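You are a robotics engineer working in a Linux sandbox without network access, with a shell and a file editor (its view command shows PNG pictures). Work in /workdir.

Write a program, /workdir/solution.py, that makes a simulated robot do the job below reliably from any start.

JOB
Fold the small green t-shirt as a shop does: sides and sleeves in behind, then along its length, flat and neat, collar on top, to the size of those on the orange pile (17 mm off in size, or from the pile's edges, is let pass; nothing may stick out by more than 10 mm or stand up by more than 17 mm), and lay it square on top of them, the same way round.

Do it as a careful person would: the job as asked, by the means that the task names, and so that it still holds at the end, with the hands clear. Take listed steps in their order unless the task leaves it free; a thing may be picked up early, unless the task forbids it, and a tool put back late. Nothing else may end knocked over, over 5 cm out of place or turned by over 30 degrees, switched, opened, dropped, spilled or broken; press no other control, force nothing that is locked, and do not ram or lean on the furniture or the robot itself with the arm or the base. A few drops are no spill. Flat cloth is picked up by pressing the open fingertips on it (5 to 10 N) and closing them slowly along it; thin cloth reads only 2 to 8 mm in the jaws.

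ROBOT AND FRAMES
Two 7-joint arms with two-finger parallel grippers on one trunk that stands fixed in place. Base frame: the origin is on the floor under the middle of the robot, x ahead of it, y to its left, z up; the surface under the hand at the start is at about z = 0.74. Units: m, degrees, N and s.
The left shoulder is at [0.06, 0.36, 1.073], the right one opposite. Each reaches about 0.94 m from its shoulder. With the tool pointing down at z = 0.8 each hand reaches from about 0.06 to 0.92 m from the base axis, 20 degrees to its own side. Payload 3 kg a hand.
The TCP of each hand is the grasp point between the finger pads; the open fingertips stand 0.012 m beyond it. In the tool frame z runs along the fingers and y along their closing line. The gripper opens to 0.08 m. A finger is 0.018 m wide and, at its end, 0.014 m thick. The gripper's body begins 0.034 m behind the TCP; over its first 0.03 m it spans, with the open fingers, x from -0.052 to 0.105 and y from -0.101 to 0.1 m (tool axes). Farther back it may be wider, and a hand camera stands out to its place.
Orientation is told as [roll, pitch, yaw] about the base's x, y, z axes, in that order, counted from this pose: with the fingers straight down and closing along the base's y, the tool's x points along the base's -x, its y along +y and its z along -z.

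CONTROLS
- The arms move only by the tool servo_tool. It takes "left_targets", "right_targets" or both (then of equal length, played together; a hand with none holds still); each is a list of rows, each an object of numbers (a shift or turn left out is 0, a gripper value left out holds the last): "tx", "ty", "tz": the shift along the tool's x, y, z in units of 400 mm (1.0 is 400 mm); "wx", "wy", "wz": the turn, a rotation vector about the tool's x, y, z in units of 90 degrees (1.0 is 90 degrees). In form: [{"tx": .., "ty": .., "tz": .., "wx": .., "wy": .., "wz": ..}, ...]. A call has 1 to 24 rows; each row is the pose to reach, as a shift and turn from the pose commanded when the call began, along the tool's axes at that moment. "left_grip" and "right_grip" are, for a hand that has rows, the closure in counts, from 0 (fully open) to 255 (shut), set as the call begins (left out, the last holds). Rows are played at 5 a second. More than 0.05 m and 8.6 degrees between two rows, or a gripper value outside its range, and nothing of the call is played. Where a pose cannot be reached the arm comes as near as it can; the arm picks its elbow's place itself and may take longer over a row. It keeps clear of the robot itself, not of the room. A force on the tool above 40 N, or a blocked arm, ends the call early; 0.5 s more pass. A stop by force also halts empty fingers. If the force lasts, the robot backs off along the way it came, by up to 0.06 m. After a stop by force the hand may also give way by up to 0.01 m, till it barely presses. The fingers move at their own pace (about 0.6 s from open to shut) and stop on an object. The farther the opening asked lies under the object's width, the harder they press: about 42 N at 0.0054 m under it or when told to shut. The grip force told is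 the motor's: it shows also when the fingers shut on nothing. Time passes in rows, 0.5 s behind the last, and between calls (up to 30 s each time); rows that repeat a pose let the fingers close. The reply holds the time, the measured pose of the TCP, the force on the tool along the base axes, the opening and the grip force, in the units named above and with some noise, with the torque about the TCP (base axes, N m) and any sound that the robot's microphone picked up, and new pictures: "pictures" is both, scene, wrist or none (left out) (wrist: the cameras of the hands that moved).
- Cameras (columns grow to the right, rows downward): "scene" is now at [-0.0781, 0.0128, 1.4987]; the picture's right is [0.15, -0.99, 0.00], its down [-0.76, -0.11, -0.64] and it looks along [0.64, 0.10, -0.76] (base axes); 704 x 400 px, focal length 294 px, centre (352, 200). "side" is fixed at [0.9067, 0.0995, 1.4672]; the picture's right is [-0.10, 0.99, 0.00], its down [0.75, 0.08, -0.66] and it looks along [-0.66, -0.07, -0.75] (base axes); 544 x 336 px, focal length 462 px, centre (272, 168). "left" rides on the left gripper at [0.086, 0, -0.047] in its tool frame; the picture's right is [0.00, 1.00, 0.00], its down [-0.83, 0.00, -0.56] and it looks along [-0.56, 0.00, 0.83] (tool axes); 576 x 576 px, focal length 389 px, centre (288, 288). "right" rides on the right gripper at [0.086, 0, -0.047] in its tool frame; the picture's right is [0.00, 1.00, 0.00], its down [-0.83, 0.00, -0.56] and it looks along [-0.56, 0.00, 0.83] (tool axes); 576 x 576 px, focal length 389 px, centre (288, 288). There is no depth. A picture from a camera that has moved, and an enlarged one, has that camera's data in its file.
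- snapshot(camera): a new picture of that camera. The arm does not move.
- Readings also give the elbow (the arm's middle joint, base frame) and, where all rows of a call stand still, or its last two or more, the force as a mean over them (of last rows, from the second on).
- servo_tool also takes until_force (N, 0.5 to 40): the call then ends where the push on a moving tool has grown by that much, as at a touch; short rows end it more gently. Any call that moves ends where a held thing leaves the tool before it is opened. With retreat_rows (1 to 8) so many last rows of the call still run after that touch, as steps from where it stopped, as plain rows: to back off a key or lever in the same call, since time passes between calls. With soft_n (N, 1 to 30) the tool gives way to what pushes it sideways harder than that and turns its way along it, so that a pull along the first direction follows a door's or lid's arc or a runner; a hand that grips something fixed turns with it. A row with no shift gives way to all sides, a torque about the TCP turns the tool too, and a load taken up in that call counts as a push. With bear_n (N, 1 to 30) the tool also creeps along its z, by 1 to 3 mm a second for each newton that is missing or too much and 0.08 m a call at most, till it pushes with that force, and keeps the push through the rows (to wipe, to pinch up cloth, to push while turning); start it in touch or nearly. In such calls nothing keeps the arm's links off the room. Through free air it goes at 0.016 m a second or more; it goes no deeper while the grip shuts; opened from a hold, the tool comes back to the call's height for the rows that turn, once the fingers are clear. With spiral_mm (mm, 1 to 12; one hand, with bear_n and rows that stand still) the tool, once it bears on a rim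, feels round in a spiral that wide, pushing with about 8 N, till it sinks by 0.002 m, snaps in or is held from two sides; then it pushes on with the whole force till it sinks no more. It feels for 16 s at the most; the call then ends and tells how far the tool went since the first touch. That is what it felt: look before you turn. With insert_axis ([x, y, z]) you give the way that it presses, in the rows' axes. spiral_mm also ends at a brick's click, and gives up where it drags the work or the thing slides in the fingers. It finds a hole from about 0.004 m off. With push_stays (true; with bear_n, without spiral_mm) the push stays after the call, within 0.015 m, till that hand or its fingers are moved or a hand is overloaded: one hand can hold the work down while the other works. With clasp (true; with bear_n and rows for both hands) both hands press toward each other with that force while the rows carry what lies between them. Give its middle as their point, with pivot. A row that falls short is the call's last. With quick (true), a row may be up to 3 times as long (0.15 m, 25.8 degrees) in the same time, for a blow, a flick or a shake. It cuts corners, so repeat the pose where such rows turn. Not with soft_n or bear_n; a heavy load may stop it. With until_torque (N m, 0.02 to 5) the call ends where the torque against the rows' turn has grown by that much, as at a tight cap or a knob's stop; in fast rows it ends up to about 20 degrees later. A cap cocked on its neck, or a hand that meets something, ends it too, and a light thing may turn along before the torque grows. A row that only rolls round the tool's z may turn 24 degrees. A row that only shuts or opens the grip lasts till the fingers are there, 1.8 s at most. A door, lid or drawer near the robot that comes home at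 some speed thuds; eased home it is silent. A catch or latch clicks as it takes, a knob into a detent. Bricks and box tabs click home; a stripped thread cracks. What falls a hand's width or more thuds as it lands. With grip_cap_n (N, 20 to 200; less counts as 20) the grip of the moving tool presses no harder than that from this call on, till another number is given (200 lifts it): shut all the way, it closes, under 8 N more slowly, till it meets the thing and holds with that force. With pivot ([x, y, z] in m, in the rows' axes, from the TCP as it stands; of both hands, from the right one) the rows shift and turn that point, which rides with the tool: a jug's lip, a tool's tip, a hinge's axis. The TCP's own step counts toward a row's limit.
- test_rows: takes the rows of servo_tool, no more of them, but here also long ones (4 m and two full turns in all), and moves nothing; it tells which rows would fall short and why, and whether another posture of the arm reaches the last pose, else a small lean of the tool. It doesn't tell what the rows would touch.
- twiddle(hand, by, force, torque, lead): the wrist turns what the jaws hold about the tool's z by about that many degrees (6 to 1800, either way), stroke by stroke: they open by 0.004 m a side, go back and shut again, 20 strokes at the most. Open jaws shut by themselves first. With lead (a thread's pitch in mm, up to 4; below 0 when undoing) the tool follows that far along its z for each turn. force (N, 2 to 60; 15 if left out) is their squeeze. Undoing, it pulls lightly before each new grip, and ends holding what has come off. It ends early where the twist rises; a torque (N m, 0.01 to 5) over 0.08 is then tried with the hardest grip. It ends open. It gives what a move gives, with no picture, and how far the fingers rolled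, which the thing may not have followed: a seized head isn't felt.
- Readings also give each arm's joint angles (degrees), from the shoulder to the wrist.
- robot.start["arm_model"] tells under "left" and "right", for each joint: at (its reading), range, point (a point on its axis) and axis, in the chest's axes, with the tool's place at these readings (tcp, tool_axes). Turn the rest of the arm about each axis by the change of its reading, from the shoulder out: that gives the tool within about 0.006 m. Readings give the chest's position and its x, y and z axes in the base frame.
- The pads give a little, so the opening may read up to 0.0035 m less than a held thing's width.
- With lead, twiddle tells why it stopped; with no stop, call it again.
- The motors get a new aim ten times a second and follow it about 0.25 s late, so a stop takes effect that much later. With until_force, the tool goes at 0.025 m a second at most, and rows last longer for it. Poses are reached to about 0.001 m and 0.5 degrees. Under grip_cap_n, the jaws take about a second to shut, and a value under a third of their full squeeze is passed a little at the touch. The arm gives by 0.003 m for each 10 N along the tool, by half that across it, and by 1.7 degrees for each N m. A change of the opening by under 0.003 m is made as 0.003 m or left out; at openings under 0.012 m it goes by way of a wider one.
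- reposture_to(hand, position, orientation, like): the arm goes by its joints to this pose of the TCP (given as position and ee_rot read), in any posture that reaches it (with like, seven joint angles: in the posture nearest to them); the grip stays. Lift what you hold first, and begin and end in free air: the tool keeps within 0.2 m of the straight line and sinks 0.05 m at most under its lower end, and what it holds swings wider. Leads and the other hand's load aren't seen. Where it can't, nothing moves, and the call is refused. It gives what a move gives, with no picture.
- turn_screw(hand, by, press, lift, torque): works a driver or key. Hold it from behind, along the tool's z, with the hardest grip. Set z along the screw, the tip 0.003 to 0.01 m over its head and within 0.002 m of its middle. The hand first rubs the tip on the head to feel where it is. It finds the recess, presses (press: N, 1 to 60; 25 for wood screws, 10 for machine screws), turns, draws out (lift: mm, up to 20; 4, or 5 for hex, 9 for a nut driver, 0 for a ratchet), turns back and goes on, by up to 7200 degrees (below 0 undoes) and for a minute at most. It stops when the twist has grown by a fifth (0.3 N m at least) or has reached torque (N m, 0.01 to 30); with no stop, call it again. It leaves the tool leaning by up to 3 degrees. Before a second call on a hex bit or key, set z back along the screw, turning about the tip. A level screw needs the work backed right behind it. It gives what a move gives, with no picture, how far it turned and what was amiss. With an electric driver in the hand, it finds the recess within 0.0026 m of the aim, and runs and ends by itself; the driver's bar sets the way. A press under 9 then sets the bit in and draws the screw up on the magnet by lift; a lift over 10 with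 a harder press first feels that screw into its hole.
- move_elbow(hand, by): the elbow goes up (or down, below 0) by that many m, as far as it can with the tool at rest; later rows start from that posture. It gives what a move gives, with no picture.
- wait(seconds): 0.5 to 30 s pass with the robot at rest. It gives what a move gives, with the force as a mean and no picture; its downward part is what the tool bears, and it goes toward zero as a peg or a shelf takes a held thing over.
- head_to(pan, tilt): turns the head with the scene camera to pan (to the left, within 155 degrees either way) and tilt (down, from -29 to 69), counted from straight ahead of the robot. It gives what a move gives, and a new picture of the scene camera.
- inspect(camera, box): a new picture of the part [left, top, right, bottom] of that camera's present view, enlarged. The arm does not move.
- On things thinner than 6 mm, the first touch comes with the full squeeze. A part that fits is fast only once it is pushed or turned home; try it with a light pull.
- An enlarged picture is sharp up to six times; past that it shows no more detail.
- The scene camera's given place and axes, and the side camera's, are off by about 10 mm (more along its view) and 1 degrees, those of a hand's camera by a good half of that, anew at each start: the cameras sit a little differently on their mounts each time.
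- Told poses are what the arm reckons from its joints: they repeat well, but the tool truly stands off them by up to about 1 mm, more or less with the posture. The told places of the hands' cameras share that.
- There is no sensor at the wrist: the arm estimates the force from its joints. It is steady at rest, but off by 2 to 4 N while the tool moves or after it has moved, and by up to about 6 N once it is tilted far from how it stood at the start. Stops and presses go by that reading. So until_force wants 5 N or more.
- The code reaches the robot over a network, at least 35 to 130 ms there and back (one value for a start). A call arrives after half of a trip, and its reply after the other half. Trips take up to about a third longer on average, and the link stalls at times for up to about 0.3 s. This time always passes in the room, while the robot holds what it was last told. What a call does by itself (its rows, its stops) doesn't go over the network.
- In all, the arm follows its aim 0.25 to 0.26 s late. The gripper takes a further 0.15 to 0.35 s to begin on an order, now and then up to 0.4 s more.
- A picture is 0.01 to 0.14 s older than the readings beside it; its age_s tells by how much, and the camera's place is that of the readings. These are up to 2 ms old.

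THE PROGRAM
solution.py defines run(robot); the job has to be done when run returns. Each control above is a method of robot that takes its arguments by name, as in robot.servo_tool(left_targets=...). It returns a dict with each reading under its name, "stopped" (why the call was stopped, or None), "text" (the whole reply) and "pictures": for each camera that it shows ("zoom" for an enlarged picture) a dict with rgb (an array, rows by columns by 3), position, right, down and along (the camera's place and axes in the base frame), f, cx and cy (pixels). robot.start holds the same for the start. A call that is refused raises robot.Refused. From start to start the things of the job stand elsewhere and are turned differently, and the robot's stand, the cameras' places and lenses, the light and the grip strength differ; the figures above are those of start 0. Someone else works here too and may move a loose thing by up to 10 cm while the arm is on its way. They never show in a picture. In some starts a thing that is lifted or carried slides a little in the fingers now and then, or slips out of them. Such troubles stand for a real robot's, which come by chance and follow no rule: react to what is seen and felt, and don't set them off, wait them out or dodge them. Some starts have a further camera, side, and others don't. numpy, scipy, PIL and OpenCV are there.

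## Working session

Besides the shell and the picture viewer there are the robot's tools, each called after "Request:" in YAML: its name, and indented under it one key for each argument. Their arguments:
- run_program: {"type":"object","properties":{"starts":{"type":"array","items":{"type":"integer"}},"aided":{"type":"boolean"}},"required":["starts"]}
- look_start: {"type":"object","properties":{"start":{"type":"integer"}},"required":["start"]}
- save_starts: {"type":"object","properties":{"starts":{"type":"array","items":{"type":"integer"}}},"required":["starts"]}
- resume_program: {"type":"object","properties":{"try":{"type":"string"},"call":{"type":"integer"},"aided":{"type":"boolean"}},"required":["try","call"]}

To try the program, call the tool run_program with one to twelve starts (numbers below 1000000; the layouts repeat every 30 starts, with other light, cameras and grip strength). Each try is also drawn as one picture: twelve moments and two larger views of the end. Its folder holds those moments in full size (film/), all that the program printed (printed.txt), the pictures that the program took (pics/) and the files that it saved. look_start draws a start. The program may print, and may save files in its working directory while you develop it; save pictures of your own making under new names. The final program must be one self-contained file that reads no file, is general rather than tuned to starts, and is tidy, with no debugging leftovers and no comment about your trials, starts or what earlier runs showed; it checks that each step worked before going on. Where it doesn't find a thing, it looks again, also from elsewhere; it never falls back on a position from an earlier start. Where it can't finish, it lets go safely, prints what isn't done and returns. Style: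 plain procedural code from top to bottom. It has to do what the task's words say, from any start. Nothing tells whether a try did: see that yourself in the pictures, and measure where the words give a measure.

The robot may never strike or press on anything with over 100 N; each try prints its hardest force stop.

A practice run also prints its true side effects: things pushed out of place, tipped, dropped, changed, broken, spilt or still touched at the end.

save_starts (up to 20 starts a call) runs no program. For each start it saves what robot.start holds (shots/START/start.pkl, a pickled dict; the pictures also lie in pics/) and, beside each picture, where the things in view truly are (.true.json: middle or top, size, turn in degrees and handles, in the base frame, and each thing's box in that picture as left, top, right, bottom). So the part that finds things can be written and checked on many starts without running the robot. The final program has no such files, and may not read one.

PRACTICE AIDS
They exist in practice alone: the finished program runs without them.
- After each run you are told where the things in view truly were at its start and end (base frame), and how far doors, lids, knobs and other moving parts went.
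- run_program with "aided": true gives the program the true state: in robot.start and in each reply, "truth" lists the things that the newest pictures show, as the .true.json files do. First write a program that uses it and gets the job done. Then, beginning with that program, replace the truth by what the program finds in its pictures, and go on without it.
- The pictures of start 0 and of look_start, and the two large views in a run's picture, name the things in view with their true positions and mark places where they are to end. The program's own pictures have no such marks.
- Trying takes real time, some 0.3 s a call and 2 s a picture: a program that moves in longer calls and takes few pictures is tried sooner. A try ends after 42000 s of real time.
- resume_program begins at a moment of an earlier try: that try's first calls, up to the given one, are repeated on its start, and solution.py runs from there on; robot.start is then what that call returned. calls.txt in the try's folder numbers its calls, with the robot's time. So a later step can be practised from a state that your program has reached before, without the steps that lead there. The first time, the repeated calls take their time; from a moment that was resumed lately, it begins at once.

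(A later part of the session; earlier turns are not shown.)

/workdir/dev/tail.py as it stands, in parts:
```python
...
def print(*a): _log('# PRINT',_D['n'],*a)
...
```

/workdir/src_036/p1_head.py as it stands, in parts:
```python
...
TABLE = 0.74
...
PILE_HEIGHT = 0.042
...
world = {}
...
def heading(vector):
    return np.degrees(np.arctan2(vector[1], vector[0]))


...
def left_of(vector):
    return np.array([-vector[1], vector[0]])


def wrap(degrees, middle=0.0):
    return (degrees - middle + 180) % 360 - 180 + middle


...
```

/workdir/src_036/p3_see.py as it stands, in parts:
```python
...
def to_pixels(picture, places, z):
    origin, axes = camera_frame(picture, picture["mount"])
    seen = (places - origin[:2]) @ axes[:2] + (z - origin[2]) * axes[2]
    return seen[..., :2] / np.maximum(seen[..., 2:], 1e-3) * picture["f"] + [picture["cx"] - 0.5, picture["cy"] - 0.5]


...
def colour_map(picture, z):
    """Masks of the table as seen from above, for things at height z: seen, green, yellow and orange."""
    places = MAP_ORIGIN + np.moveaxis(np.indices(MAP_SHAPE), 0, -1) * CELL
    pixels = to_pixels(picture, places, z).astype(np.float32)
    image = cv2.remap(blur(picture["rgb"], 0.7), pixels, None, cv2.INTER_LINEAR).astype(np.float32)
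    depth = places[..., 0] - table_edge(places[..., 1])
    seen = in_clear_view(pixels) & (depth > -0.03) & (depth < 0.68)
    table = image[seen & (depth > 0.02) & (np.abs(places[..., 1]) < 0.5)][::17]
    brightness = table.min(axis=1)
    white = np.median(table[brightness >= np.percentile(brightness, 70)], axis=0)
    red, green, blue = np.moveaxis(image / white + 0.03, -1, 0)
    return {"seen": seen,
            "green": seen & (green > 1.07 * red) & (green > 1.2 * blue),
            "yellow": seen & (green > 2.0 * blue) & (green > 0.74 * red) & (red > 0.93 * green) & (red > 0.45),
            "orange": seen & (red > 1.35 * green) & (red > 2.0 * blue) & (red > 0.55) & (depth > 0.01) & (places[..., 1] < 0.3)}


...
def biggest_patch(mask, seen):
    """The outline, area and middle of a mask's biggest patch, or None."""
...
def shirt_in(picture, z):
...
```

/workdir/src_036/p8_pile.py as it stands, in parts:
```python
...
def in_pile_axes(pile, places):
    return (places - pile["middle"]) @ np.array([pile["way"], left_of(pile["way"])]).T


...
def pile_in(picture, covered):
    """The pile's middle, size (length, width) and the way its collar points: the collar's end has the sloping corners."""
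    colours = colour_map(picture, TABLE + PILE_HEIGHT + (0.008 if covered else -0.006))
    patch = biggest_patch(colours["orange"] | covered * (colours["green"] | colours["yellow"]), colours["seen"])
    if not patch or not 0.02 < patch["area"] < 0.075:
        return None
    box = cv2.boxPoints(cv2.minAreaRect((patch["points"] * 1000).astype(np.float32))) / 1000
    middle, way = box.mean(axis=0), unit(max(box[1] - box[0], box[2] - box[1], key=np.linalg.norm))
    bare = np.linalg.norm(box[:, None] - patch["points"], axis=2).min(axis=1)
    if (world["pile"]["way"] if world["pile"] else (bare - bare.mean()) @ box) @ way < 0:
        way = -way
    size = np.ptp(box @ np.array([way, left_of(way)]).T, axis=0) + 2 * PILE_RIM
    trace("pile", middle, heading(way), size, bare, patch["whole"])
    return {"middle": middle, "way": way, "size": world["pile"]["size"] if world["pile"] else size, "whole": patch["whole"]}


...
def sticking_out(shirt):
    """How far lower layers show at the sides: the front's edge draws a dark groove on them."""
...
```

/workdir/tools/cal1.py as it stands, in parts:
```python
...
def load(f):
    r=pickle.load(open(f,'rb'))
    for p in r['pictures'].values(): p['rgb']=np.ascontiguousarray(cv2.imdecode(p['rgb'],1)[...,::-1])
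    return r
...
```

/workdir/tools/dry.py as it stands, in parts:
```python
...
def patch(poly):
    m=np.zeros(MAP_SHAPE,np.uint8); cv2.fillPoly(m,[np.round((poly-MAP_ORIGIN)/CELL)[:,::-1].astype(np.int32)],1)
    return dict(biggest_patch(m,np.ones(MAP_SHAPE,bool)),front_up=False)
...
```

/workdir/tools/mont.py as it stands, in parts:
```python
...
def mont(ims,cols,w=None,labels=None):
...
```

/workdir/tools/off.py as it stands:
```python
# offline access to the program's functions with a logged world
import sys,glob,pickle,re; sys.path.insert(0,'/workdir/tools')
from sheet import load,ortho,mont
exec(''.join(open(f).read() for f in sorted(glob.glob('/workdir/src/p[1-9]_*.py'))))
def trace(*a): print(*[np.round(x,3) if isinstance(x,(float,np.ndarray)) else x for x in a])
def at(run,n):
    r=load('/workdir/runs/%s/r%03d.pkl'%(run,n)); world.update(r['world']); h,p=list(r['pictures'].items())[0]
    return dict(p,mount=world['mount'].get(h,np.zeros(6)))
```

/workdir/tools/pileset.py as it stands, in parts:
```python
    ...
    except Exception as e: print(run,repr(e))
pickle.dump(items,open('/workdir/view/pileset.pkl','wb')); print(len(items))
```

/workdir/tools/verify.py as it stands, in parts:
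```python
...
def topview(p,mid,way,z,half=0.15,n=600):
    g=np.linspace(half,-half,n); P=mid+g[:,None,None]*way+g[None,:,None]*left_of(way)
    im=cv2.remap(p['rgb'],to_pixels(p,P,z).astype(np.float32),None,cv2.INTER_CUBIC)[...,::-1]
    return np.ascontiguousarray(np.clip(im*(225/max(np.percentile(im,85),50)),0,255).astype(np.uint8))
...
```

```bash
cd /workdir && cat > tools/pilecue.py <<'E'
import pickle,glob,sys
src=''.join(open(f).read() for f in sorted(glob.glob('/workdir/src/p*.py')))
exec(src)
def trace(*a): pass
S=pickle.load(open('/workdir/view/pileset.pkl','rb'))
tiles=[]
for run,pic,edge,true in S[::max(1,len(S)//24)][:24]:
    world.update(edge=edge,pile=None)
    p=pile_in(pic,False)
    way=p['way']*np.sign(p['way']@true['way'])
    a,c=np.meshgrid(np.arange(0.13,-0.13,-0.001),np.arange(0.11,-0.11,-0.001),indexing='ij')
    pl=p['middle']+a[...,None]*way+c[...,None]*left_of(way)
    im=cv2.remap(pic['rgb'],to_pixels(pic,pl,TABLE+PILE_HEIGHT).astype(np.float32),None,cv2.INTER_CUBIC)
    cv2.putText(im,run[1:3]+run[9:],(2,12),0,0.4,(0,0,0))
    tiles.append(im)
from PIL import Image
Image.fromarray(np.vstack([np.hstack(tiles[i:i+6]) for i in range(0,24,6)])).save('/workdir/view/pc.png')
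E
python tools/pilecue.py
```

```text
(no output)
```

View /workdir/view/pc.png

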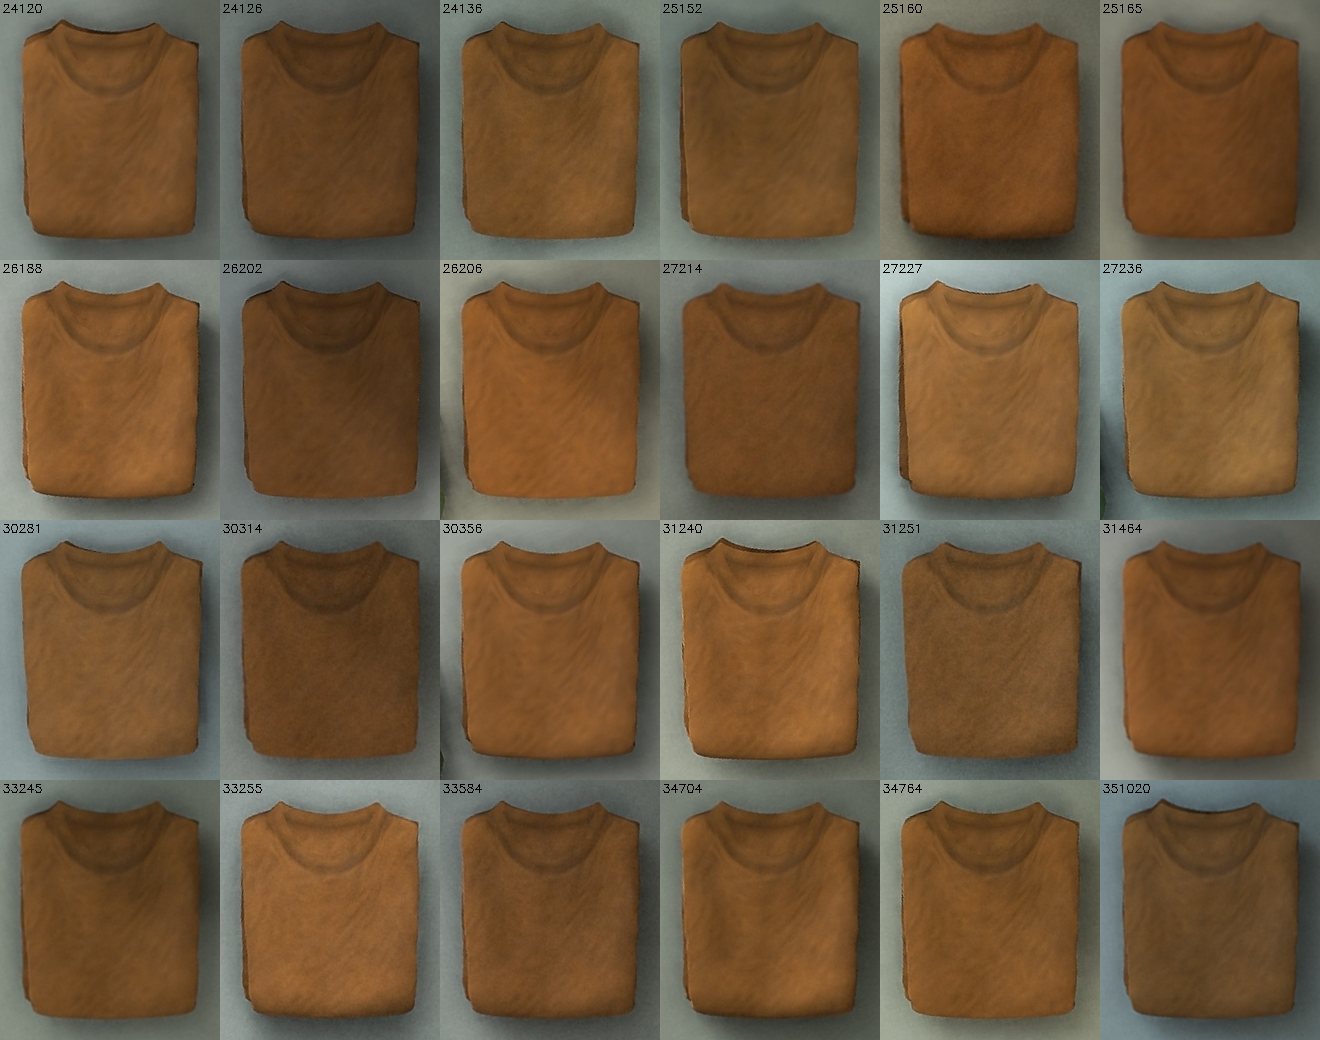

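```bash
cd /workdir && cat > tools/pilecue.py <<'E'
import pickle,glob,sys
src=''.join(open(f).read() for f in sorted(glob.glob('/workdir/src/p*.py')))
exec(src)
def trace(*a): pass
S=pickle.load(open('/workdir/view/pileset.pkl','rb'))
R=[];T=[]
for run,pic,edge,true in S:
    world.update(edge=edge,pile=None)
    p=pile_in(pic,False)
    if not p: print(run,'none'); continue
    way=p['way']*np.sign(p['way']@true['way'])
    col=colour_map(pic,TABLE+PILE_HEIGHT-0.006); patch=biggest_patch(col['orange'],col['seen'])
    q=in_pile_axes(dict(p,way=way),patch['points'])
    hull=cv2.convexHull((q*1000).astype(np.float32))
    d=np.array([cv2.pointPolygonTest(hull,tuple(x),True) for x in (q*1000).tolist()])
    mid=np.abs(q[:,1])<0.035
    c1=(d[mid&(q[:,0]>0)].mean(),d[mid&(q[:,0]<0)].mean())
    a,c=np.meshgrid(np.arange(-0.07,0.0701,0.001),np.arange(-0.015,0.0151,0.001),indexing='ij')
    pl=p['middle']+a[...,None]*way+c[...,None]*left_of(way)
    px=to_pixels(pic,pl,TABLE+PILE_HEIGHT)
    g=np.log(map_coordinates(pic['rgb'][...,0].astype(float),[px[...,1],px[...,0]],order=1).mean(1))
    g=gaussian_filter1d(g,1.5)
    gr=grey_closing(g,21,mode='nearest')-g
    c2=(gr[70:].max(),gr[:70].max())
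    R.append((run,*c1,*c2,*p['size'],wrap(heading(way)-heading(true['way'])),*in_pile_axes(true,p['middle']),p['way']@way))
    a,c=np.meshgrid(np.arange(0.13,-0.13,-0.001),np.arange(0.11,-0.11,-0.001),indexing='ij')
    pl=p['middle']+a[...,None]*way+c[...,None]*left_of(way)
    im=cv2.remap(pic['rgb'],to_pixels(pic,pl,TABLE+PILE_HEIGHT-0.006).astype(np.float32),None,cv2.INTER_CUBIC)
    for x,y in q: cv2.circle(im,(int(110-y*1000),int(130-x*1000)),1,(0,0,255),-1)
    cv2.putText(im,run[1:3]+run[9:],(2,12),0,0.4,(0,0,0)); T.append(im)
A=np.array([r[1:] for r in R],float)
np.set_printoptions(precision=3,suppress=True,linewidth=200)
print(np.percentile(A,[0,5,50,95,100],axis=0))
o=np.argsort(A[:,0]-A[:,1])
for i in o[:8]: print(R[i][0],A[i])
o2=np.argsort(A[:,2]-A[:,3])
for i in o2[:4]: print(R[i][0],A[i])
o3=np.argsort(A[:,4])
for i in o3[:6]: print(R[i][0],A[i])
tiles=[T[i] for i in list(o[:8])+list(o2[:4])+list(o3[:6])]
from PIL import Image
Image.fromarray(np.vstack([np.hstack(tiles[i:i+6]) for i in range(0,18,6)])).save('/workdir/view/pc.png')
E
python tools/pilecue.py
```

```text
[[ 8.048  0.007  0.108  0.012  0.219  0.181 -1.181 -0.005 -0.001 -1.   ]
 [ 8.254  0.038  0.118  0.019  0.222  0.184 -0.83  -0.004 -0.001  1.   ]
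 [ 8.74   0.108  0.138  0.027  0.225  0.187  0.064 -0.002  0.002  1.   ]
 [10.616  0.399  0.151  0.04   0.227  0.189  0.987  0.     0.003  1.   ]
 [34.745  1.309  0.161  0.047  0.229  0.19   1.435  0.004  0.004  1.   ]]
026_start197 [ 8.669  1.309  0.143  0.031  0.219  0.187  0.619  0.004  0.003 -1.   ]
033_start247 [ 8.076  0.304  0.153  0.038  0.226  0.189  0.332 -0.001  0.003  1.   ]
027_start227 [ 8.164  0.367  0.142  0.032  0.225  0.188  0.952 -0.001  0.002  1.   ]
025_start159 [ 8.093  0.117  0.142  0.031  0.224  0.186  0.203 -0.002  0.001  1.   ]
036_start1037 [8.636 0.657 0.143 0.031 0.223 0.188 1.249 0.002 0.002 1.   ]
036_start1038 [8.048 0.049 0.133 0.042 0.228 0.186 1.104 0.    0.002 1.   ]
033_start614 [ 8.295  0.277  0.123  0.023  0.224  0.183  0.373 -0.002  0.002  1.   ]
026_start203 [ 8.456  0.401  0.112  0.013  0.22   0.184 -0.429 -0.005  0.001  1.   ]
025_start168 [ 8.213  0.065  0.114  0.04   0.225  0.185  1.435  0.001 -0.001  1.   ]
024_start146 [ 8.568  0.092  0.112  0.026  0.225  0.187  0.268 -0.001 -0.001  1.   ]
035_start1030 [ 8.765  0.288  0.127  0.04   0.226  0.189  0.018 -0.002  0.002  1.   ]
031_start416 [ 8.556  0.073  0.108  0.017  0.225  0.188 -0.056 -0.002  0.002  1.   ]
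026_start197 [ 8.669  1.309  0.143  0.031  0.219  0.187  0.619  0.004  0.003 -1.   ]
026_start203 [ 8.456  0.401  0.112  0.013  0.22   0.184 -0.429 -0.005  0.001  1.   ]
036_start1041 [ 8.919  0.207  0.14   0.028  0.221  0.188  0.418 -0.002  0.004  1.   ]
030_start434 [14.653  0.21   0.138  0.034  0.222  0.183 -0.616 -0.003  0.001  1.   ]
031_start243 [ 8.29   0.141  0.15   0.025  0.222  0.184  0.217 -0.003  0.001  1.   ]
031_start250 [ 8.988  0.493  0.12   0.025  0.222  0.19  -0.683 -0.002  0.002  1.   ]
```

View /workdir/view/pc.png

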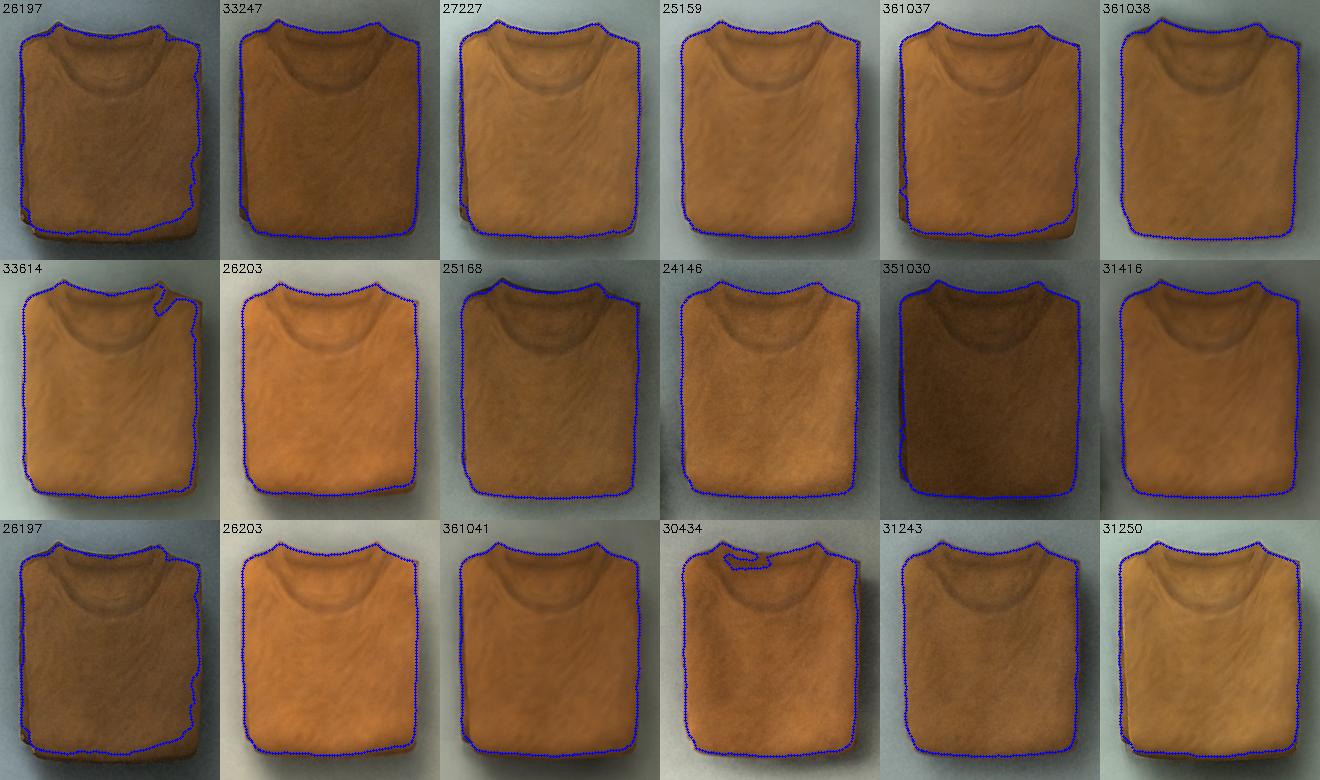

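```bash
cd /workdir && cat > tools/pilered.py <<'E'
import pickle,glob,sys
src=''.join(open(f).read() for f in sorted(glob.glob('/workdir/src/p*.py'))).replace('return {"seen": seen,','return {"seen": seen,"rgb":(red,green,blue),"depth":depth,"places":places,')
exec(src)
def trace(*a): pass
S=pickle.load(open('/workdir/view/pileset.pkl','rb'))
R=[]
for run,pic,edge,true in S:
    world.update(edge=edge,pile=None)
    col=colour_map(pic,TABLE+PILE_HEIGHT-0.006); patch=biggest_patch(col['orange'],col['seen'])
    r,g,b=col['rgb']; m=patch['mask']
    row=[np.median(r[m]),np.percentile(r[m],2),np.median((r/g)[m]),np.median((r/b)[m])]
    hue=col['seen']&(r>1.35*g)&(r>2*b)&(col['depth']>0.01)&(col['places'][...,1]<0.3)
    row.append(np.median(r[hue&(r>0.35)]))
    for thr in (0.55,0.45,0.35,0.65*row[-1]):
        p=biggest_patch(hue&(r>thr),col['seen']); q=in_pile_axes(true,p['points']); row+=list(np.r_[q.min(0),q.max(0)]*1000)
    R.append(row)
A=np.array(R); np.set_printoptions(precision=2,suppress=True,linewidth=220)
print(np.percentile(A,[0,2,10,50,90,98,100],axis=0)); print(A.std(0))
E
python tools/pilered.py
```

```text
[[   0.65    0.54    1.53    2.52    0.63 -112.11  -89.49  101.44   86.9  -112.11  -89.99  101.53   86.9  -112.11  -90.12  101.54   86.9  -112.1   -89.38  101.45   86.9 ]
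 [   0.71    0.56    1.54    2.62    0.68 -111.55  -89.36  103.38   88.25 -111.6   -89.47  103.29   88.24 -111.64  -89.51  103.32   88.24 -111.54  -89.01  103.35   88.25]
 [   0.73    0.57    1.55    2.66    0.73 -110.82  -88.57  104.07   88.61 -110.95  -88.98  104.11   88.61 -110.98  -89.04  104.08   88.61 -110.69  -88.43  104.14   88.59]
 [   0.85    0.64    1.56    2.76    0.85 -109.87  -87.42  105.99   90.25 -110.02  -87.87  106.04   90.24 -110.02  -87.97  106.05   90.24 -109.85  -87.4   106.1    90.26]
 [   1.      0.72    1.6     2.93    0.99 -108.55  -85.87  107.62   92.42 -109.15  -86.43  107.72   92.47 -109.15  -86.51  107.65   92.54 -108.61  -86.1   107.6    92.44]
 [   1.07    0.76    1.62    3.02    1.07 -106.86  -84.77  108.71   93.31 -108.03  -85.6   108.8    93.3  -108.14  -85.6   108.83   93.3  -107.26  -85.24  108.57   93.3 ]
 [   1.12    0.81    1.67    3.09    1.12 -100.75  -82.19  109.79   93.75 -104.89  -84.37  110.1    93.74 -107.07  -84.37  110.1    93.74 -105.57  -84.37  109.48   93.73]]
[0.1  0.06 0.02 0.11 0.1  1.3  1.12 1.37 1.39 0.89 1.   1.41 1.39 0.8  1.01 1.41 1.4  0.98 0.93 1.36 1.39]
```

```bash
cd /workdir && cat tools/layset.py tools/skew.py; cat tools/stages.py
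```

```text
# for every laying: the pile as measured before it, the last face-down packet view and the laid view
__name__='x'; exec(open('/workdir/tools/verify.py').read())
def packet_from(p,way,floor):
    global find_shirt
    find_shirt=lambda g,z,h: shirt_in(p,z)
    s=read_packet(None,way,floor); del s['mask']; return s
out='/workdir/view/layset.pkl'; items=pickle.load(open(out,'rb')) if os.path.exists(out) else []; done={i['run'] for i in items}
for d in sorted(glob.glob('/workdir/runs/0[234]*_start*')):
    run=d.split('/')[-1]
    if int(run[:3])<27 or run in done: continue
    if os.path.exists(d+'/log.txt'):
        log=open(d+'/log.txt').read(); k=0
        for m in re.finditer(r'^# (\d+) laid',log,re.M):
            try:
                before=log[:m.start()]; i=before.rindex('pinch_pair<lay_on_pile'); n=int(re.findall(r'^# (\d+) packet',before[:i],re.M)[-1])
                p=at(run,int(m[1])); pile=world['pile']; laid=packet_from(p,pile['way'],0.782)
                down=packet_from(at(run,n),np.array([-1.,0]),0.74); k=len(re.findall(r'^# \d+ attempt',before,re.M))
                items.append(dict(run=run,name=run[9:]+':'+m[1],att=k,pile=pile,laid=laid,down=down,pinch=eval(re.findall(r'^# \d+ pinch (\S+)',before,re.M)[-1])))
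            except Exception as e: print(run,m[1],repr(e))
    elif os.path.exists('/workdir/view/cache_%s.pkl'%run):
        Ls=sorted({L['stages'][0][0]['n']:L for L in pickle.load(open('/workdir/view/cache_%s.pkl'%run,'rb'))[::-1]}.items())
        for k,(_,L) in enumerate(Ls):
            try:
                world.update(L['world']); pd=L['stages'][-1][0]
                f=[f for f in files(run) if int(os.path.basename(f).split('_')[0])<pd['n']][-1]
                pile=pile_in(mounted(f),False)
                items.append(dict(run=run,name=run[9:]+':%d'%L['laid']['n'],att=k+1,pile=pile,laid=packet_from(L['laid'],pile['way'],0.782),down=packet_from(pd,np.array([-1.,0]),0.74),pinch=[0,0]))
            except Exception as e: print(run,k,repr(e))
pickle.dump(items,open(out,'wb')); print(len(items))
__name__='x'; exec(open('/workdir/tools/verify.py').read())
items=pickle.load(open('/workdir/view/layset.pkl','rb'))
def sides(q,a):
    m=np.abs(q[:,0]-a)<0.008; return np.array([np.median(q[m&(q[:,1]>0),1]),np.median(q[m&(q[:,1]<0),1])])*1e3
R=[]
for it in items:
    if not re.match(sys.argv[1] if len(sys.argv)>1 else '',it['run']): continue
    pile,laid,down=it['pile'],it['laid'],it['down']; L=int(it['run'][9:])%30
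    q=in_pile_axes(pile,laid['points']); c=in_pile_axes(pile,np.array(laid['corners']))
    fa=wrap(heading(c[0]-c[1])-90); s0,s1=sides(q,-0.075),sides(q,0.072)
    dc=np.array(down['corners']); fr=dict(middle=dc.mean(0),way=-left_of(unit(dc[0]-dc[1]))); qd=in_pile_axes(fr,down['points']); d1=sides(qd,0.17)
    r=[it['att'],L,pile['middle'][0],pile['middle'][1],heading(pile['way']),fa,s0.mean(),s1.mean(),np.ptp(s0),np.ptp(s1),-d1.mean(),np.ptp(d1),sticking_out(laid)*1e3,-q[:,0].min()*1e3,q[:,0].max()*1e3,np.ptp(q[:,1])*1e3,wrap(heading(fr['way'])-180)]
    R.append(r); print('%-10s A%d L%-2d pile %.2f %.2f %3.0f | foldang %4.1f mid %3.0f %3.0f w %3.0f %3.0f | down skew %3.0f w %3.0f | out %2.0f | ends %3.0f %3.0f W %3.0f dh %3.0f'%(it['name'],*r),np.round(np.array(it['pinch'])*1e3,1) if it['pinch'][0] else '')
R=np.array(R); np.set_printoptions(precision=1,suppress=True,linewidth=200); R=R[R[:,1]!=14]
for nm,m in(('first',R[:,0]<=1),('later',R[:,0]>1)): print(nm,m.sum(),np.nanmean(R[m],0)[5:],'\n     sd',np.nanstd(R[m],0)[5:])
np.save('/workdir/view/R.npy',R)
# stages.py out runs cols width: for each laying in final-build tries: flat, one side, strip, packet, laid
__name__='x'; exec(open('/workdir/tools/verify.py').read())
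def layings(run):
    fs=survey(run); world['pile']=pile_in(mounted(fs[0]),False); seq=[]
    for f in fs[1:]:
        p=mounted(f); s=shirt_in(p,0.748)
        seq.append((p,s))
    out=[]; k=0
    laid=[bool(s and s['front_up'] and s['whole'] and p['hand']=='right' and s['middle'][1]<-0.05 and p['position'][2]<1.2 and s['area']>0.035) for p,s in seq]
    for k in range(1,len(seq)):
        if laid[k] and not any(laid[max(0,k-6):k]):
            j=k
            while j+1<len(seq) and laid[j+1]: j+=1
            back=[(p,s) for p,s in seq[:k] if s and s['whole'] and not s['front_up'] and np.linalg.norm(p['position'][:2]-s['middle'])<0.13]
            long=[i for i,(p,s) in enumerate(back) if np.ptp(s['points'],axis=0).max()>0.36]
            i=long[-1]; st=[back[i]]
            for m in long[::-1]:
                if back[m][1]['area']>st[0][1]['area']*1.15 and len(st)<3: st.insert(0,back[m])
            out.append(dict(run=run,stages=st+[back[i+1],back[-1]],laid0=seq[k][0],laid=seq[j][0],world=dict(world)))
    return out
if 'NOMAIN' not in globals():
    from multiprocessing.pool import ThreadPool
    ims=[];lab=[]
    for d in sorted(sum([glob.glob('/workdir/runs/'+q) for q in sys.argv[2].split(',')],[])):
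        run=d.split('/')[-1]; c='/workdir/view/cache_%s.pkl'%run
        if not os.path.exists(c): pickle.dump(layings(run),open(c,'wb'))
        for L in {L['stages'][0][0]['n']:L for L in pickle.load(open(c,'rb'))[::-1]}.values().__reversed__():
            world.update(L['world'])
            for k,(p,s) in enumerate(L['stages']):
                ims.append(topview(p,s['middle'],np.array([1.,0]),0.748,0.27 if k<3 else 0.15)); lab.append('%s:%d'%(run[9:],p['n']))
            p=L['laid']; s=shirt_in(p,0.794); ims.append(topview(p,s['middle'],np.array([1.,0]),0.794)); lab.append('%d'%p['n'])
    cv2.imwrite(sys.argv[1],mont(ims,6,int(sys.argv[3]),lab))
```

```bash
cd /workdir && python tools/skew.py '03[3-6]'
```

```text
245:187    A1 L5  pile 0.62 -0.23   1 | foldang -0.5 mid   1  -4 w 176 183 | down skew  -2 w 168 | out  3 | ends 116 113 W 189 dh  -5 [7. 7.]
247:193    A1 L7  pile 0.57 -0.35  16 | foldang -4.4 mid  -1 -12 w 187 196 | down skew -14 w 183 | out 17 | ends 114 121 W 204 dh  -7 [5.4 5.8]
249:208    A1 L9  pile 0.65 -0.22  11 | foldang -1.8 mid   0 -14 w 176 176 | down skew  -4 w 169 | out  0 | ends 110 120 W 192 dh  -6 [7.2 6.2]
252:188    A1 L12 pile 0.58 -0.32 -160 | foldang -1.4 mid   2   6 w 183 178 | down skew  -5 w 175 | out  4 | ends 113 122 W 186 dh  -6 [7.5 8.7]
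255:192    A1 L15 pile 0.55 -0.25   9 | foldang  0.6 mid  -0  -1 w 169 174 | down skew   5 w 166 | out  0 | ends 113 116 W 182 dh  -1 [7.3 7. ]
311:195    A1 L11 pile 0.62 -0.25  -4 | foldang  2.9 mid  -0  -6 w 189 190 | down skew -13 w 168 | out  3 | ends 116 113 W 201 dh   6 [6.  5.8]
446:221    A1 L26 pile 0.73 -0.10   7 | foldang  3.2 mid   2  -1 w 176 169 | down skew   8 w 168 | out  0 | ends 113 115 W 181 dh   3 [8.7 7.2]
476:203    A1 L26 pile 0.73 -0.10   9 | foldang  0.1 mid   0   1 w 185 181 | down skew  -2 w 169 | out  0 | ends 116 120 W 191 dh  -1 [5.9 6.6]
584:245    A1 L14 pile 0.78 -0.14  23 | foldang  1.0 mid  -4 -10 w 185 182 | down skew  -5 w 163 | out 12 | ends 108 120 W 193 dh  -2 [4.6 7.4]
614:208    A1 L14 pile 0.78 -0.14  25 | foldang  0.4 mid  -1  -4 w 183 190 | down skew  -8 w 155 | out  9 | ends 109 113 W 193 dh  -1 [7.2 6.9]
674:221    A1 L14 pile 0.78 -0.15  26 | foldang 16.0 mid  -1   4 w 190 185 | down skew   5 w 165 | out  0 | ends 135 120 W 201 dh   0 [5.6 5.8]
1020:221   A1 L0  pile 0.53 -0.31 -11 | foldang  1.3 mid   3   4 w 186 181 | down skew  -6 w 178 | out  3 | ends 111 121 W 191 dh  -4 
1021:198   A1 L1  pile 0.63 -0.24   7 | foldang  0.7 mid   6  13 w 180 186 | down skew   4 w 173 | out  0 | ends 112 108 W 194 dh  -4 
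1021:457   A2 L1  pile 0.63 -0.25   8 | foldang  2.1 mid  -2  -9 w 173 177 | down skew   1 w 172 | out  3 | ends 112 113 W 185 dh  -2 
1022:217   A1 L2  pile 0.65 -0.22   7 | foldang -0.4 mid  -3 -10 w 179 185 | down skew  -8 w 174 | out  0 | ends 115 107 W 194 dh  -5 
1023:246   A1 L3  pile 0.51 -0.30 -12 | foldang -0.2 mid   5   4 w 171 180 | down skew   9 w 162 | out 11 | ends 111 109 W 183 dh  -4 
1023:550   A2 L3  pile 0.50 -0.31 -11 | foldang -0.9 mid  -3 -15 w 160 153 | down skew  -7 w 157 | out 17 | ends 118 112 W 180 dh  -5 
1023:806   A3 L3  pile 0.51 -0.29 -14 | foldang -3.6 mid  -2 -20 w 176 167 | down skew -10 w 158 | out 14 | ends 111 109 W 192 dh   1 
1024:207   A1 L4  pile 0.64 -0.26  17 | foldang  2.2 mid   4   4 w 185 196 | down skew   1 w 182 | out  3 | ends 111 111 W 198 dh  -2 
1025:236   A1 L5  pile 0.62 -0.23   2 | foldang  1.0 mid  -1  -4 w 184 188 | down skew  -9 w 178 | out  3 | ends 114 119 W 202 dh  -5 
1025:492   A2 L5  pile 0.64 -0.21   4 | foldang  0.2 mid   1 -14 w 170 168 | down skew  -4 w 163 | out 22 | ends 115 115 W 201 dh   4 
1025:725   A3 L5  pile 0.62 -0.22  -1 | foldang -1.9 mid   4  -2 w 175 182 | down skew  -5 w 176 | out  3 | ends 112 105 W 187 dh  -2 
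1026:243   A1 L6  pile 0.67 -0.26  30 | foldang -1.3 mid   1  -3 w 178 179 | down skew  -2 w 169 | out  0 | ends 102 120 W 183 dh  -5 
1027:214   A1 L7  pile 0.57 -0.36  20 | foldang  0.8 mid   2  -4 w 185 190 | down skew  -6 w 181 | out  0 | ends 111 121 W 195 dh  -4 
1028:216   A1 L8  pile 0.70 -0.21  25 | foldang  2.3 mid  -3  -5 w 178 179 | down skew   4 w 168 | out  0 | ends 117 122 W 182 dh  -2 
1028:496   A2 L8  pile 0.72 -0.19  22 | foldang  0.1 mid   3   7 w 175 175 | down skew   4 w 175 | out  0 | ends 121 113 W 181 dh  -4 
1029:203   A1 L9  pile 0.66 -0.20   9 | foldang  1.3 mid   3   7 w 171 175 | down skew  12 w 173 | out  0 | ends 116 107 W 186 dh   1 
1030:212   A1 L10 pile 0.61 -0.29  13 | foldang -1.2 mid   2   1 w 179 187 | down skew  -5 w 174 | out  0 | ends 114 113 W 193 dh  -4 
1031:207   A1 L11 pile 0.62 -0.25  -4 | foldang  0.3 mid   3   6 w 178 191 | down skew   4 w 181 | out  3 | ends 122 120 W 194 dh   2 
1031:459   A2 L11 pile 0.62 -0.25  -3 | foldang -2.7 mid   5  -1 w 173 168 | down skew  13 w 177 | out 12 | ends 113 107 W 184 dh   7 
1031:718   A3 L11 pile 0.62 -0.25  -4 | foldang -0.7 mid  -3   2 w 166 174 | down skew -14 w 167 | out  0 | ends 117 105 W 182 dh  -6 
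1032:211   A1 L12 pile 0.58 -0.32  20 | foldang  3.1 mid  -0  -8 w 180 182 | down skew  -6 w 173 | out  0 | ends 117 111 W 191 dh  -5 
1033:207   A1 L13 pile 0.61 -0.35  19 | foldang  3.2 mid   1  -5 w 180 172 | down skew -14 w 168 | out  0 | ends 121 107 W 188 dh  -7 
1034:310   A1 L14 pile 0.78 -0.15  27 | foldang -1.3 mid  -1 -11 w 189 196 | down skew   8 w 165 | out  0 | ends 110 115 W 203 dh   2 
1034:1042  A2 L14 pile 0.77 -0.15  31 | foldang  4.9 mid   0 -14 w 198 202 | down skew  -6 w 154 | out  3 | ends 118 113 W 216 dh  -3 
1034:1490  A3 L14 pile 0.78 -0.15  31 | foldang  2.0 mid  -1 -19 w 192 191 | down skew  -2 w 160 | out  3 | ends 110 124 W 210 dh   3 
1034:1801  A4 L14 pile 0.80 -0.16  23 | foldang  0.4 mid   2 -10 w 184 199 | down skew   5 w 147 | out  3 | ends 109 117 W 206 dh  -1 
1035:242   A1 L15 pile 0.55 -0.25   9 | foldang  2.0 mid   2   9 w 176 185 | down skew   5 w 170 | out  0 | ends 112 121 W 194 dh  -2 
1036:219   A1 L16 pile 0.51 -0.35 -178 | foldang  3.3 mid  -1   4 w 188 186 | down skew   2 w 170 | out 10 | ends 107 116 W 200 dh  -2 
1036:506   A2 L16 pile 0.52 -0.34 -179 | foldang -8.1 mid  10   0 w 182 174 | down skew  -7 w 156 | out 11 | ends 111 113 W 188 dh  -2 
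1036:804   A3 L16 pile 0.52 -0.34 -179 | foldang -6.0 mid  20   6 w 168 170 | down skew -11 w 165 | out  0 | ends 113 111 W 187 dh  -4 
1037:210   A1 L17 pile 0.59 -0.36  24 | foldang  0.1 mid   3  -5 w 177 180 | down skew  -3 w 171 | out  3 | ends 112 118 W 187 dh  -4 
1037:481   A2 L17 pile 0.58 -0.36  24 | foldang  0.5 mid  -3  -5 w 180 190 | down skew  -8 w 174 | out  0 | ends 116 113 W 193 dh  -7 
1038:210   A1 L18 pile 0.60 -0.21 -11 | foldang  0.4 mid  -1  22 w 173 146 | down skew -12 w 161 | out 10 | ends 114 105 W 191 dh  -4 
1038:487   A2 L18 pile 0.60 -0.20 -10 | foldang -2.5 mid  -1  -6 w 178 174 | down skew  -1 w 162 | out  0 | ends 116 103 W 186 dh  -2 
1039:256   A1 L19 pile 0.73 -0.18  20 | foldang -0.1 mid  -1  -6 w 175 184 | down skew   6 w 171 | out  0 | ends 111 128 W 187 dh  -2 
1039:526   A2 L19 pile 0.75 -0.18  17 | foldang  1.6 mid  -4 -10 w 166 174 | down skew   5 w 166 | out  0 | ends 115 122 W 180 dh   3 
1040:216   A1 L20 pile 0.59 -0.27   5 | foldang  0.5 mid   5   2 w 185 179 | down skew  -1 w 170 | out  0 | ends 118 111 W 187 dh  -3 
1041:255   A1 L21 pile 0.63 -0.30  22 | foldang -0.3 mid   3   1 w 179 183 | down skew  -2 w 163 | out  3 | ends 116 117 W 190 dh  -5 
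1042:244   A1 L22 pile 0.54 -0.30  -3 | foldang  1.1 mid   1   1 w 177 183 | down skew   7 w 170 | out  3 | ends 115 114 W 186 dh  -1 
1043:221   A1 L23 pile 0.52 -0.23  22 | foldang -2.1 mid  -4 -17 w 180 164 | down skew -18 w 168 | out 12 | ends 117 108 W 201 dh -10 
1043:778   A2 L23 pile 0.52 -0.23  22 | foldang -0.8 mid  -2  -0 w 180 194 | down skew  -3 w 164 | out 22 | ends 108 115 W 196 dh  -5 
1043:991   A3 L23 pile 0.52 -0.23  22 | foldang  2.4 mid  -3  -5 w 186 184 | down skew  -2 w 177 | out  3 | ends 110 119 W 200 dh   1 
first 31 [  0.5   1.1  -0.7 179.4 180.9  -2.1 171.4   2.9 113.8 115.4 191.1  -3.1] 
     sd [1.8 2.4 7.8 5.1 9.5 7.4 5.5 4.3 3.8 5.6 6.2 3.1]
later 15 [ -1.3   1.3  -4.8 173.9 174.9  -3.3 167.4   7.1 113.9 111.6 188.2  -1.5] 
     sd [2.8 6.3 7.5 6.8 9.6 6.7 7.1 8.1 3.3 5.  6.7 3.8]
```

```bash
cd /workdir && python tools/skew.py '' | tail -4 && python - <<'E'
import numpy as np
R=np.load('/workdir/view/R.npy'); R=R[np.isfinite(R).all(1)&(np.abs(R[:,4])<90)&(R[:,9]>155)]
print(len(R))
for nm,y in (('collar mid',R[:,7]),('fold mid',R[:,6]),('diff',R[:,7]-R[:,6])):
    X=np.c_[np.ones(len(R)),R[:,10]]
    b=np.linalg.lstsq(X,y,rcond=None)[0]; print(nm,b.round(2),y.std().round(1),(y-X@b).std().round(1))
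    X=np.c_[np.ones(len(R)),R[:,10],R[:,4],R[:,0]>1]
    b=np.linalg.lstsq(X,y,rcond=None)[0]; print(nm,b.round(2),y.std().round(1),(y-X@b).std().round(1))
E
python tools/stages.py view/st.png 036_start1034 260
```

```text
first 53 [  0.4   1.7  -0.7 179.  181.9  -0.3 172.8   2.9 113.9 115.3 191.   -2.7] 
     sd [1.8 3.  7.8 5.4 9.7 7.8 6.7 4.5 3.6 5.3 7.1 2.8]
later 19 [ -0.9   1.6  -4.  174.9 176.9  -1.1 169.2   5.8 113.6 112.9 189.3  -1.3] 
     sd [2.7 5.8 7.2 6.8 9.6 8.2 7.5 7.7 3.2 5.2 6.4 3.7]
66
collar mid [-2.1  0.5] 7.3 6.1
collar mid [-0.92  0.51 -0.05 -2.86] 7.3 6.0
fold mid [1.39 0.24] 3.1 2.5
fold mid [ 1.98  0.25 -0.02 -1.55] 3.1 2.4
diff [-3.49  0.26] 5.7 5.3
diff [-2.9   0.26 -0.03 -1.31] 5.7 5.3
```

View /workdir/view/st.png

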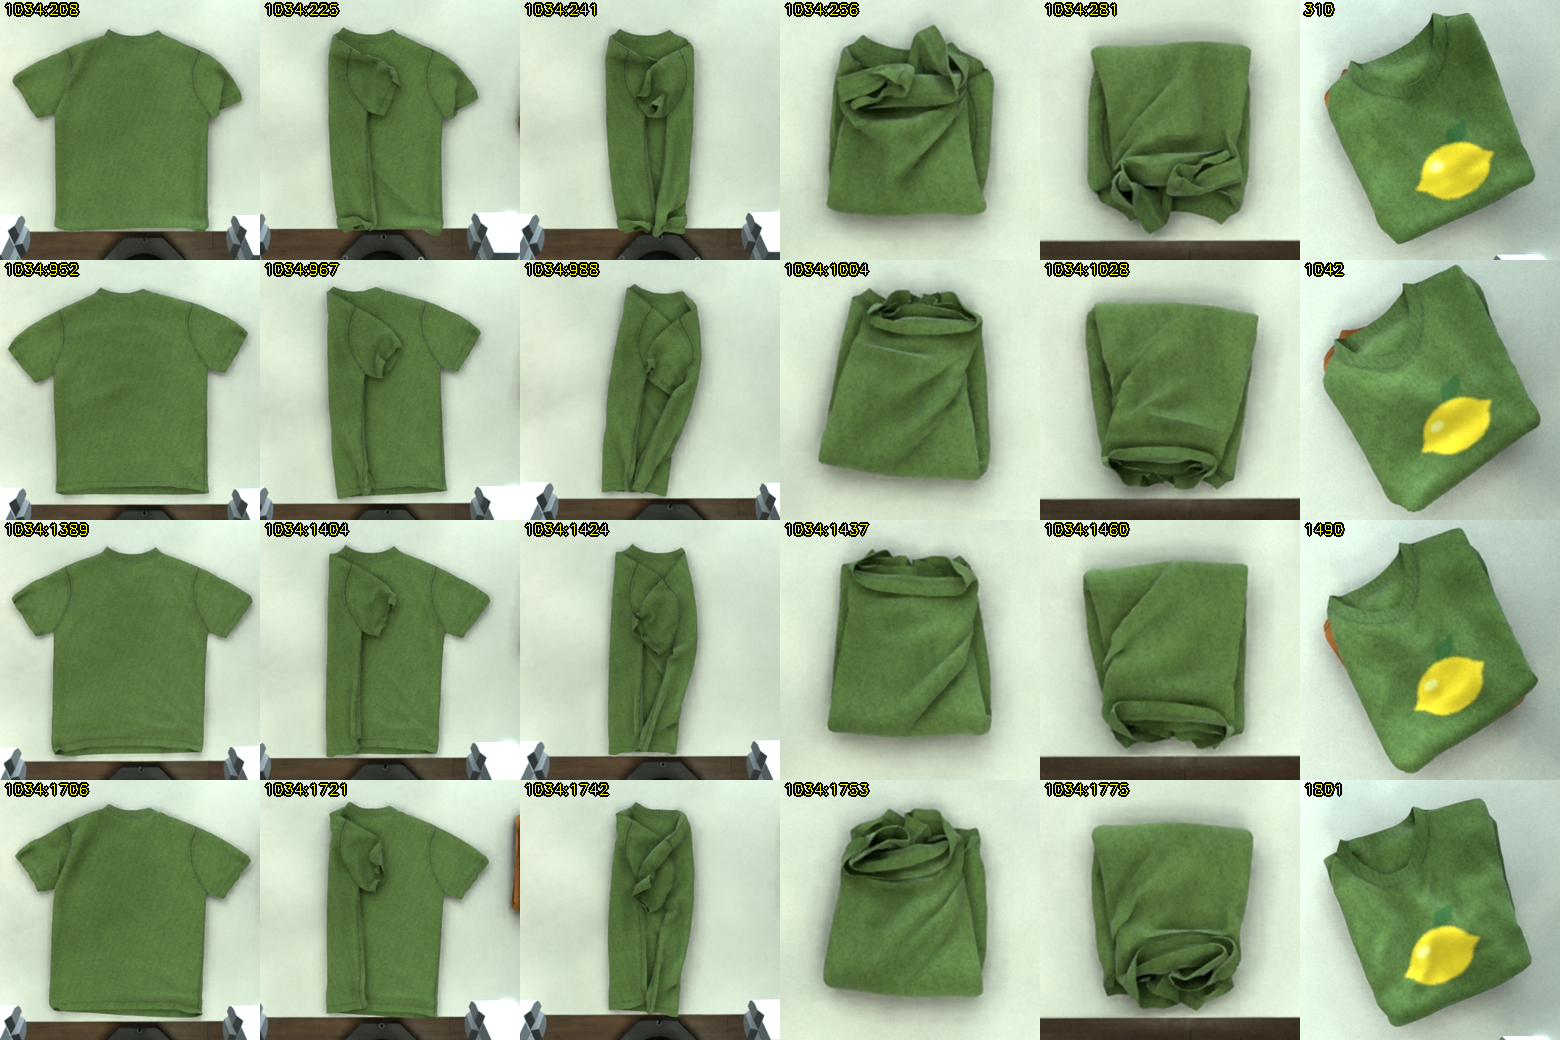

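```bash
cd /workdir && python - <<'E'
import re
def sub(f,a,b):
    s=open(f).read(); assert s.count(a)==1,(f,a); open(f,'w').write(s.replace(a,b))
sub('src/p3_see.py','(red > 2.0 * blue) & (red > 0.55)','(red > 2.0 * blue) & (red > 0.43)')
sub('src/p8_pile.py','''the way its collar points: the collar's end has the sloping corners."""''','''the way its collar points: that end is hollow, between the collar's tips."""''')
sub('src/p8_pile.py','''    bare = np.linalg.norm(box[:, None] - patch["points"], axis=2).min(axis=1)
    if (world["pile"]["way"] if world["pile"] else (bare - bare.mean()) @ box) @ way < 0:
        way = -way
''','''    hull = cv2.convexHull((patch["points"] * 1000).astype(np.float32))
    ends = patch["points"][np.abs((patch["points"] - middle) @ left_of(way)) < 0.035]
    hollow = np.array([cv2.pointPolygonTest(hull, place, True) for place in (ends * 1000).tolist()])
    if (world["pile"]["way"] if world["pile"] else hollow @ (ends - middle)) @ way < 0:
        way = -way
''')
sub('src/p8_pile.py','size, bare, patch["whole"])','size, hollow.max(), patch["whole"])')
E
cat > tools/chk.py <<'E'
import pickle,glob,sys
src=''.join(open(f).read() for f in sorted(glob.glob('/workdir/src/p*.py')))
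exec(src)
def trace(*a): pass
S=pickle.load(open('/workdir/view/pileset.pkl','rb'))
A=[]
for run,pic,edge,true in S:
    world.update(edge=edge,pile=None); p=pile_in(pic,False)
    A.append([wrap(heading(p['way'])-heading(true['way'])),*p['size']*1000,*in_pile_axes(true,p['middle'])*1000])
np.set_printoptions(precision=1,suppress=True)
print(np.percentile(A,[0,5,50,95,100],axis=0))
L=pickle.load(open('/workdir/view/laidset.pkl','rb'))
world['edge']=(0.3,0)
B=[(s['orange_beside']*1e4,shirt_in(s['picture'],0.794)['orange_beside']*1e4) for n,s in L]
print(np.percentile(B,[0,50,90,95,100],axis=0))
E
python tools/chk.py
```

```text
[[ -1.2 221.4 183.9  -5.1  -1.5]
 [ -0.8 223.1 185.2  -3.8  -0.8]
 [  0.1 224.9 186.9  -2.    1.2]
 [  0.9 226.8 189.   -0.2   3.1]
 [  1.4 230.2 189.5   1.8   4.1]]
[[ 0.   0. ]
 [ 0.   0. ]
 [ 2.8  3.1]
 [ 4.4  6.1]
 [11.  11.1]]
```

```bash
cd /workdir && cat > tools/tabs.py <<'E'
__name__='x'; exec(open('/workdir/tools/verify.py').read())
from scipy.ndimage import grey_opening
L=pickle.load(open('/workdir/view/laidset.pkl','rb'))
R=[]
for n,s in L:
    along,across=in_pile_axes(s,s['points']).T
    tab=(np.abs(across)-grey_opening(np.abs(across),21,mode='wrap'))*((along>-0.09)&(along<0.09))
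    R.append((tab.max()*1e3,sticking_out(s)*1e3,along[tab.argmax()]*1e3,n,s))
R.sort(key=lambda r:-r[0]); print(len(R)); print([round(r[0]) for r in R])
sel=[r for r in R if r[1]<8][:24]
cv2.imwrite('/workdir/view/tabs.png',mont([topview(r[4]['picture'],r[4]['middle'],r[4]['way'],0.794,0.135) for r in sel],6,280,['%s t%.0f g%.0f a%.0f'%(r[3],r[0],r[1],r[2]) for r in sel]))
E
python tools/tabs.py
```

```text
109
[13, 11, 10, 10, 9, 9, 9, 9, 8, 8, 8, 8, 8, 7, 7, 6, 6, 6, 6, 6, 6, 6, 6, 5, 5, 5, 5, 5, 5, 5, 5, 5, 5, 5, 5, 4, 4, 4, 4, 4, 4, 4, 4, 4, 4, 4, 4, 4, 4, 4, 4, 4, 4, 4, 4, 4, 4, 4, 4, 4, 3, 3, 3, 3, 3, 3, 3, 3, 3, 3, 3, 3, 3, 3, 3, 3, 3, 3, 3, 3, 3, 3, 3, 3, 3, 3, 3, 3, 3, 3, 3, 2, 2, 2, 2, 2, 2, 2, 2, 2, 2, 2, 2, 2, 2, 2, 2, 2, 1]
```

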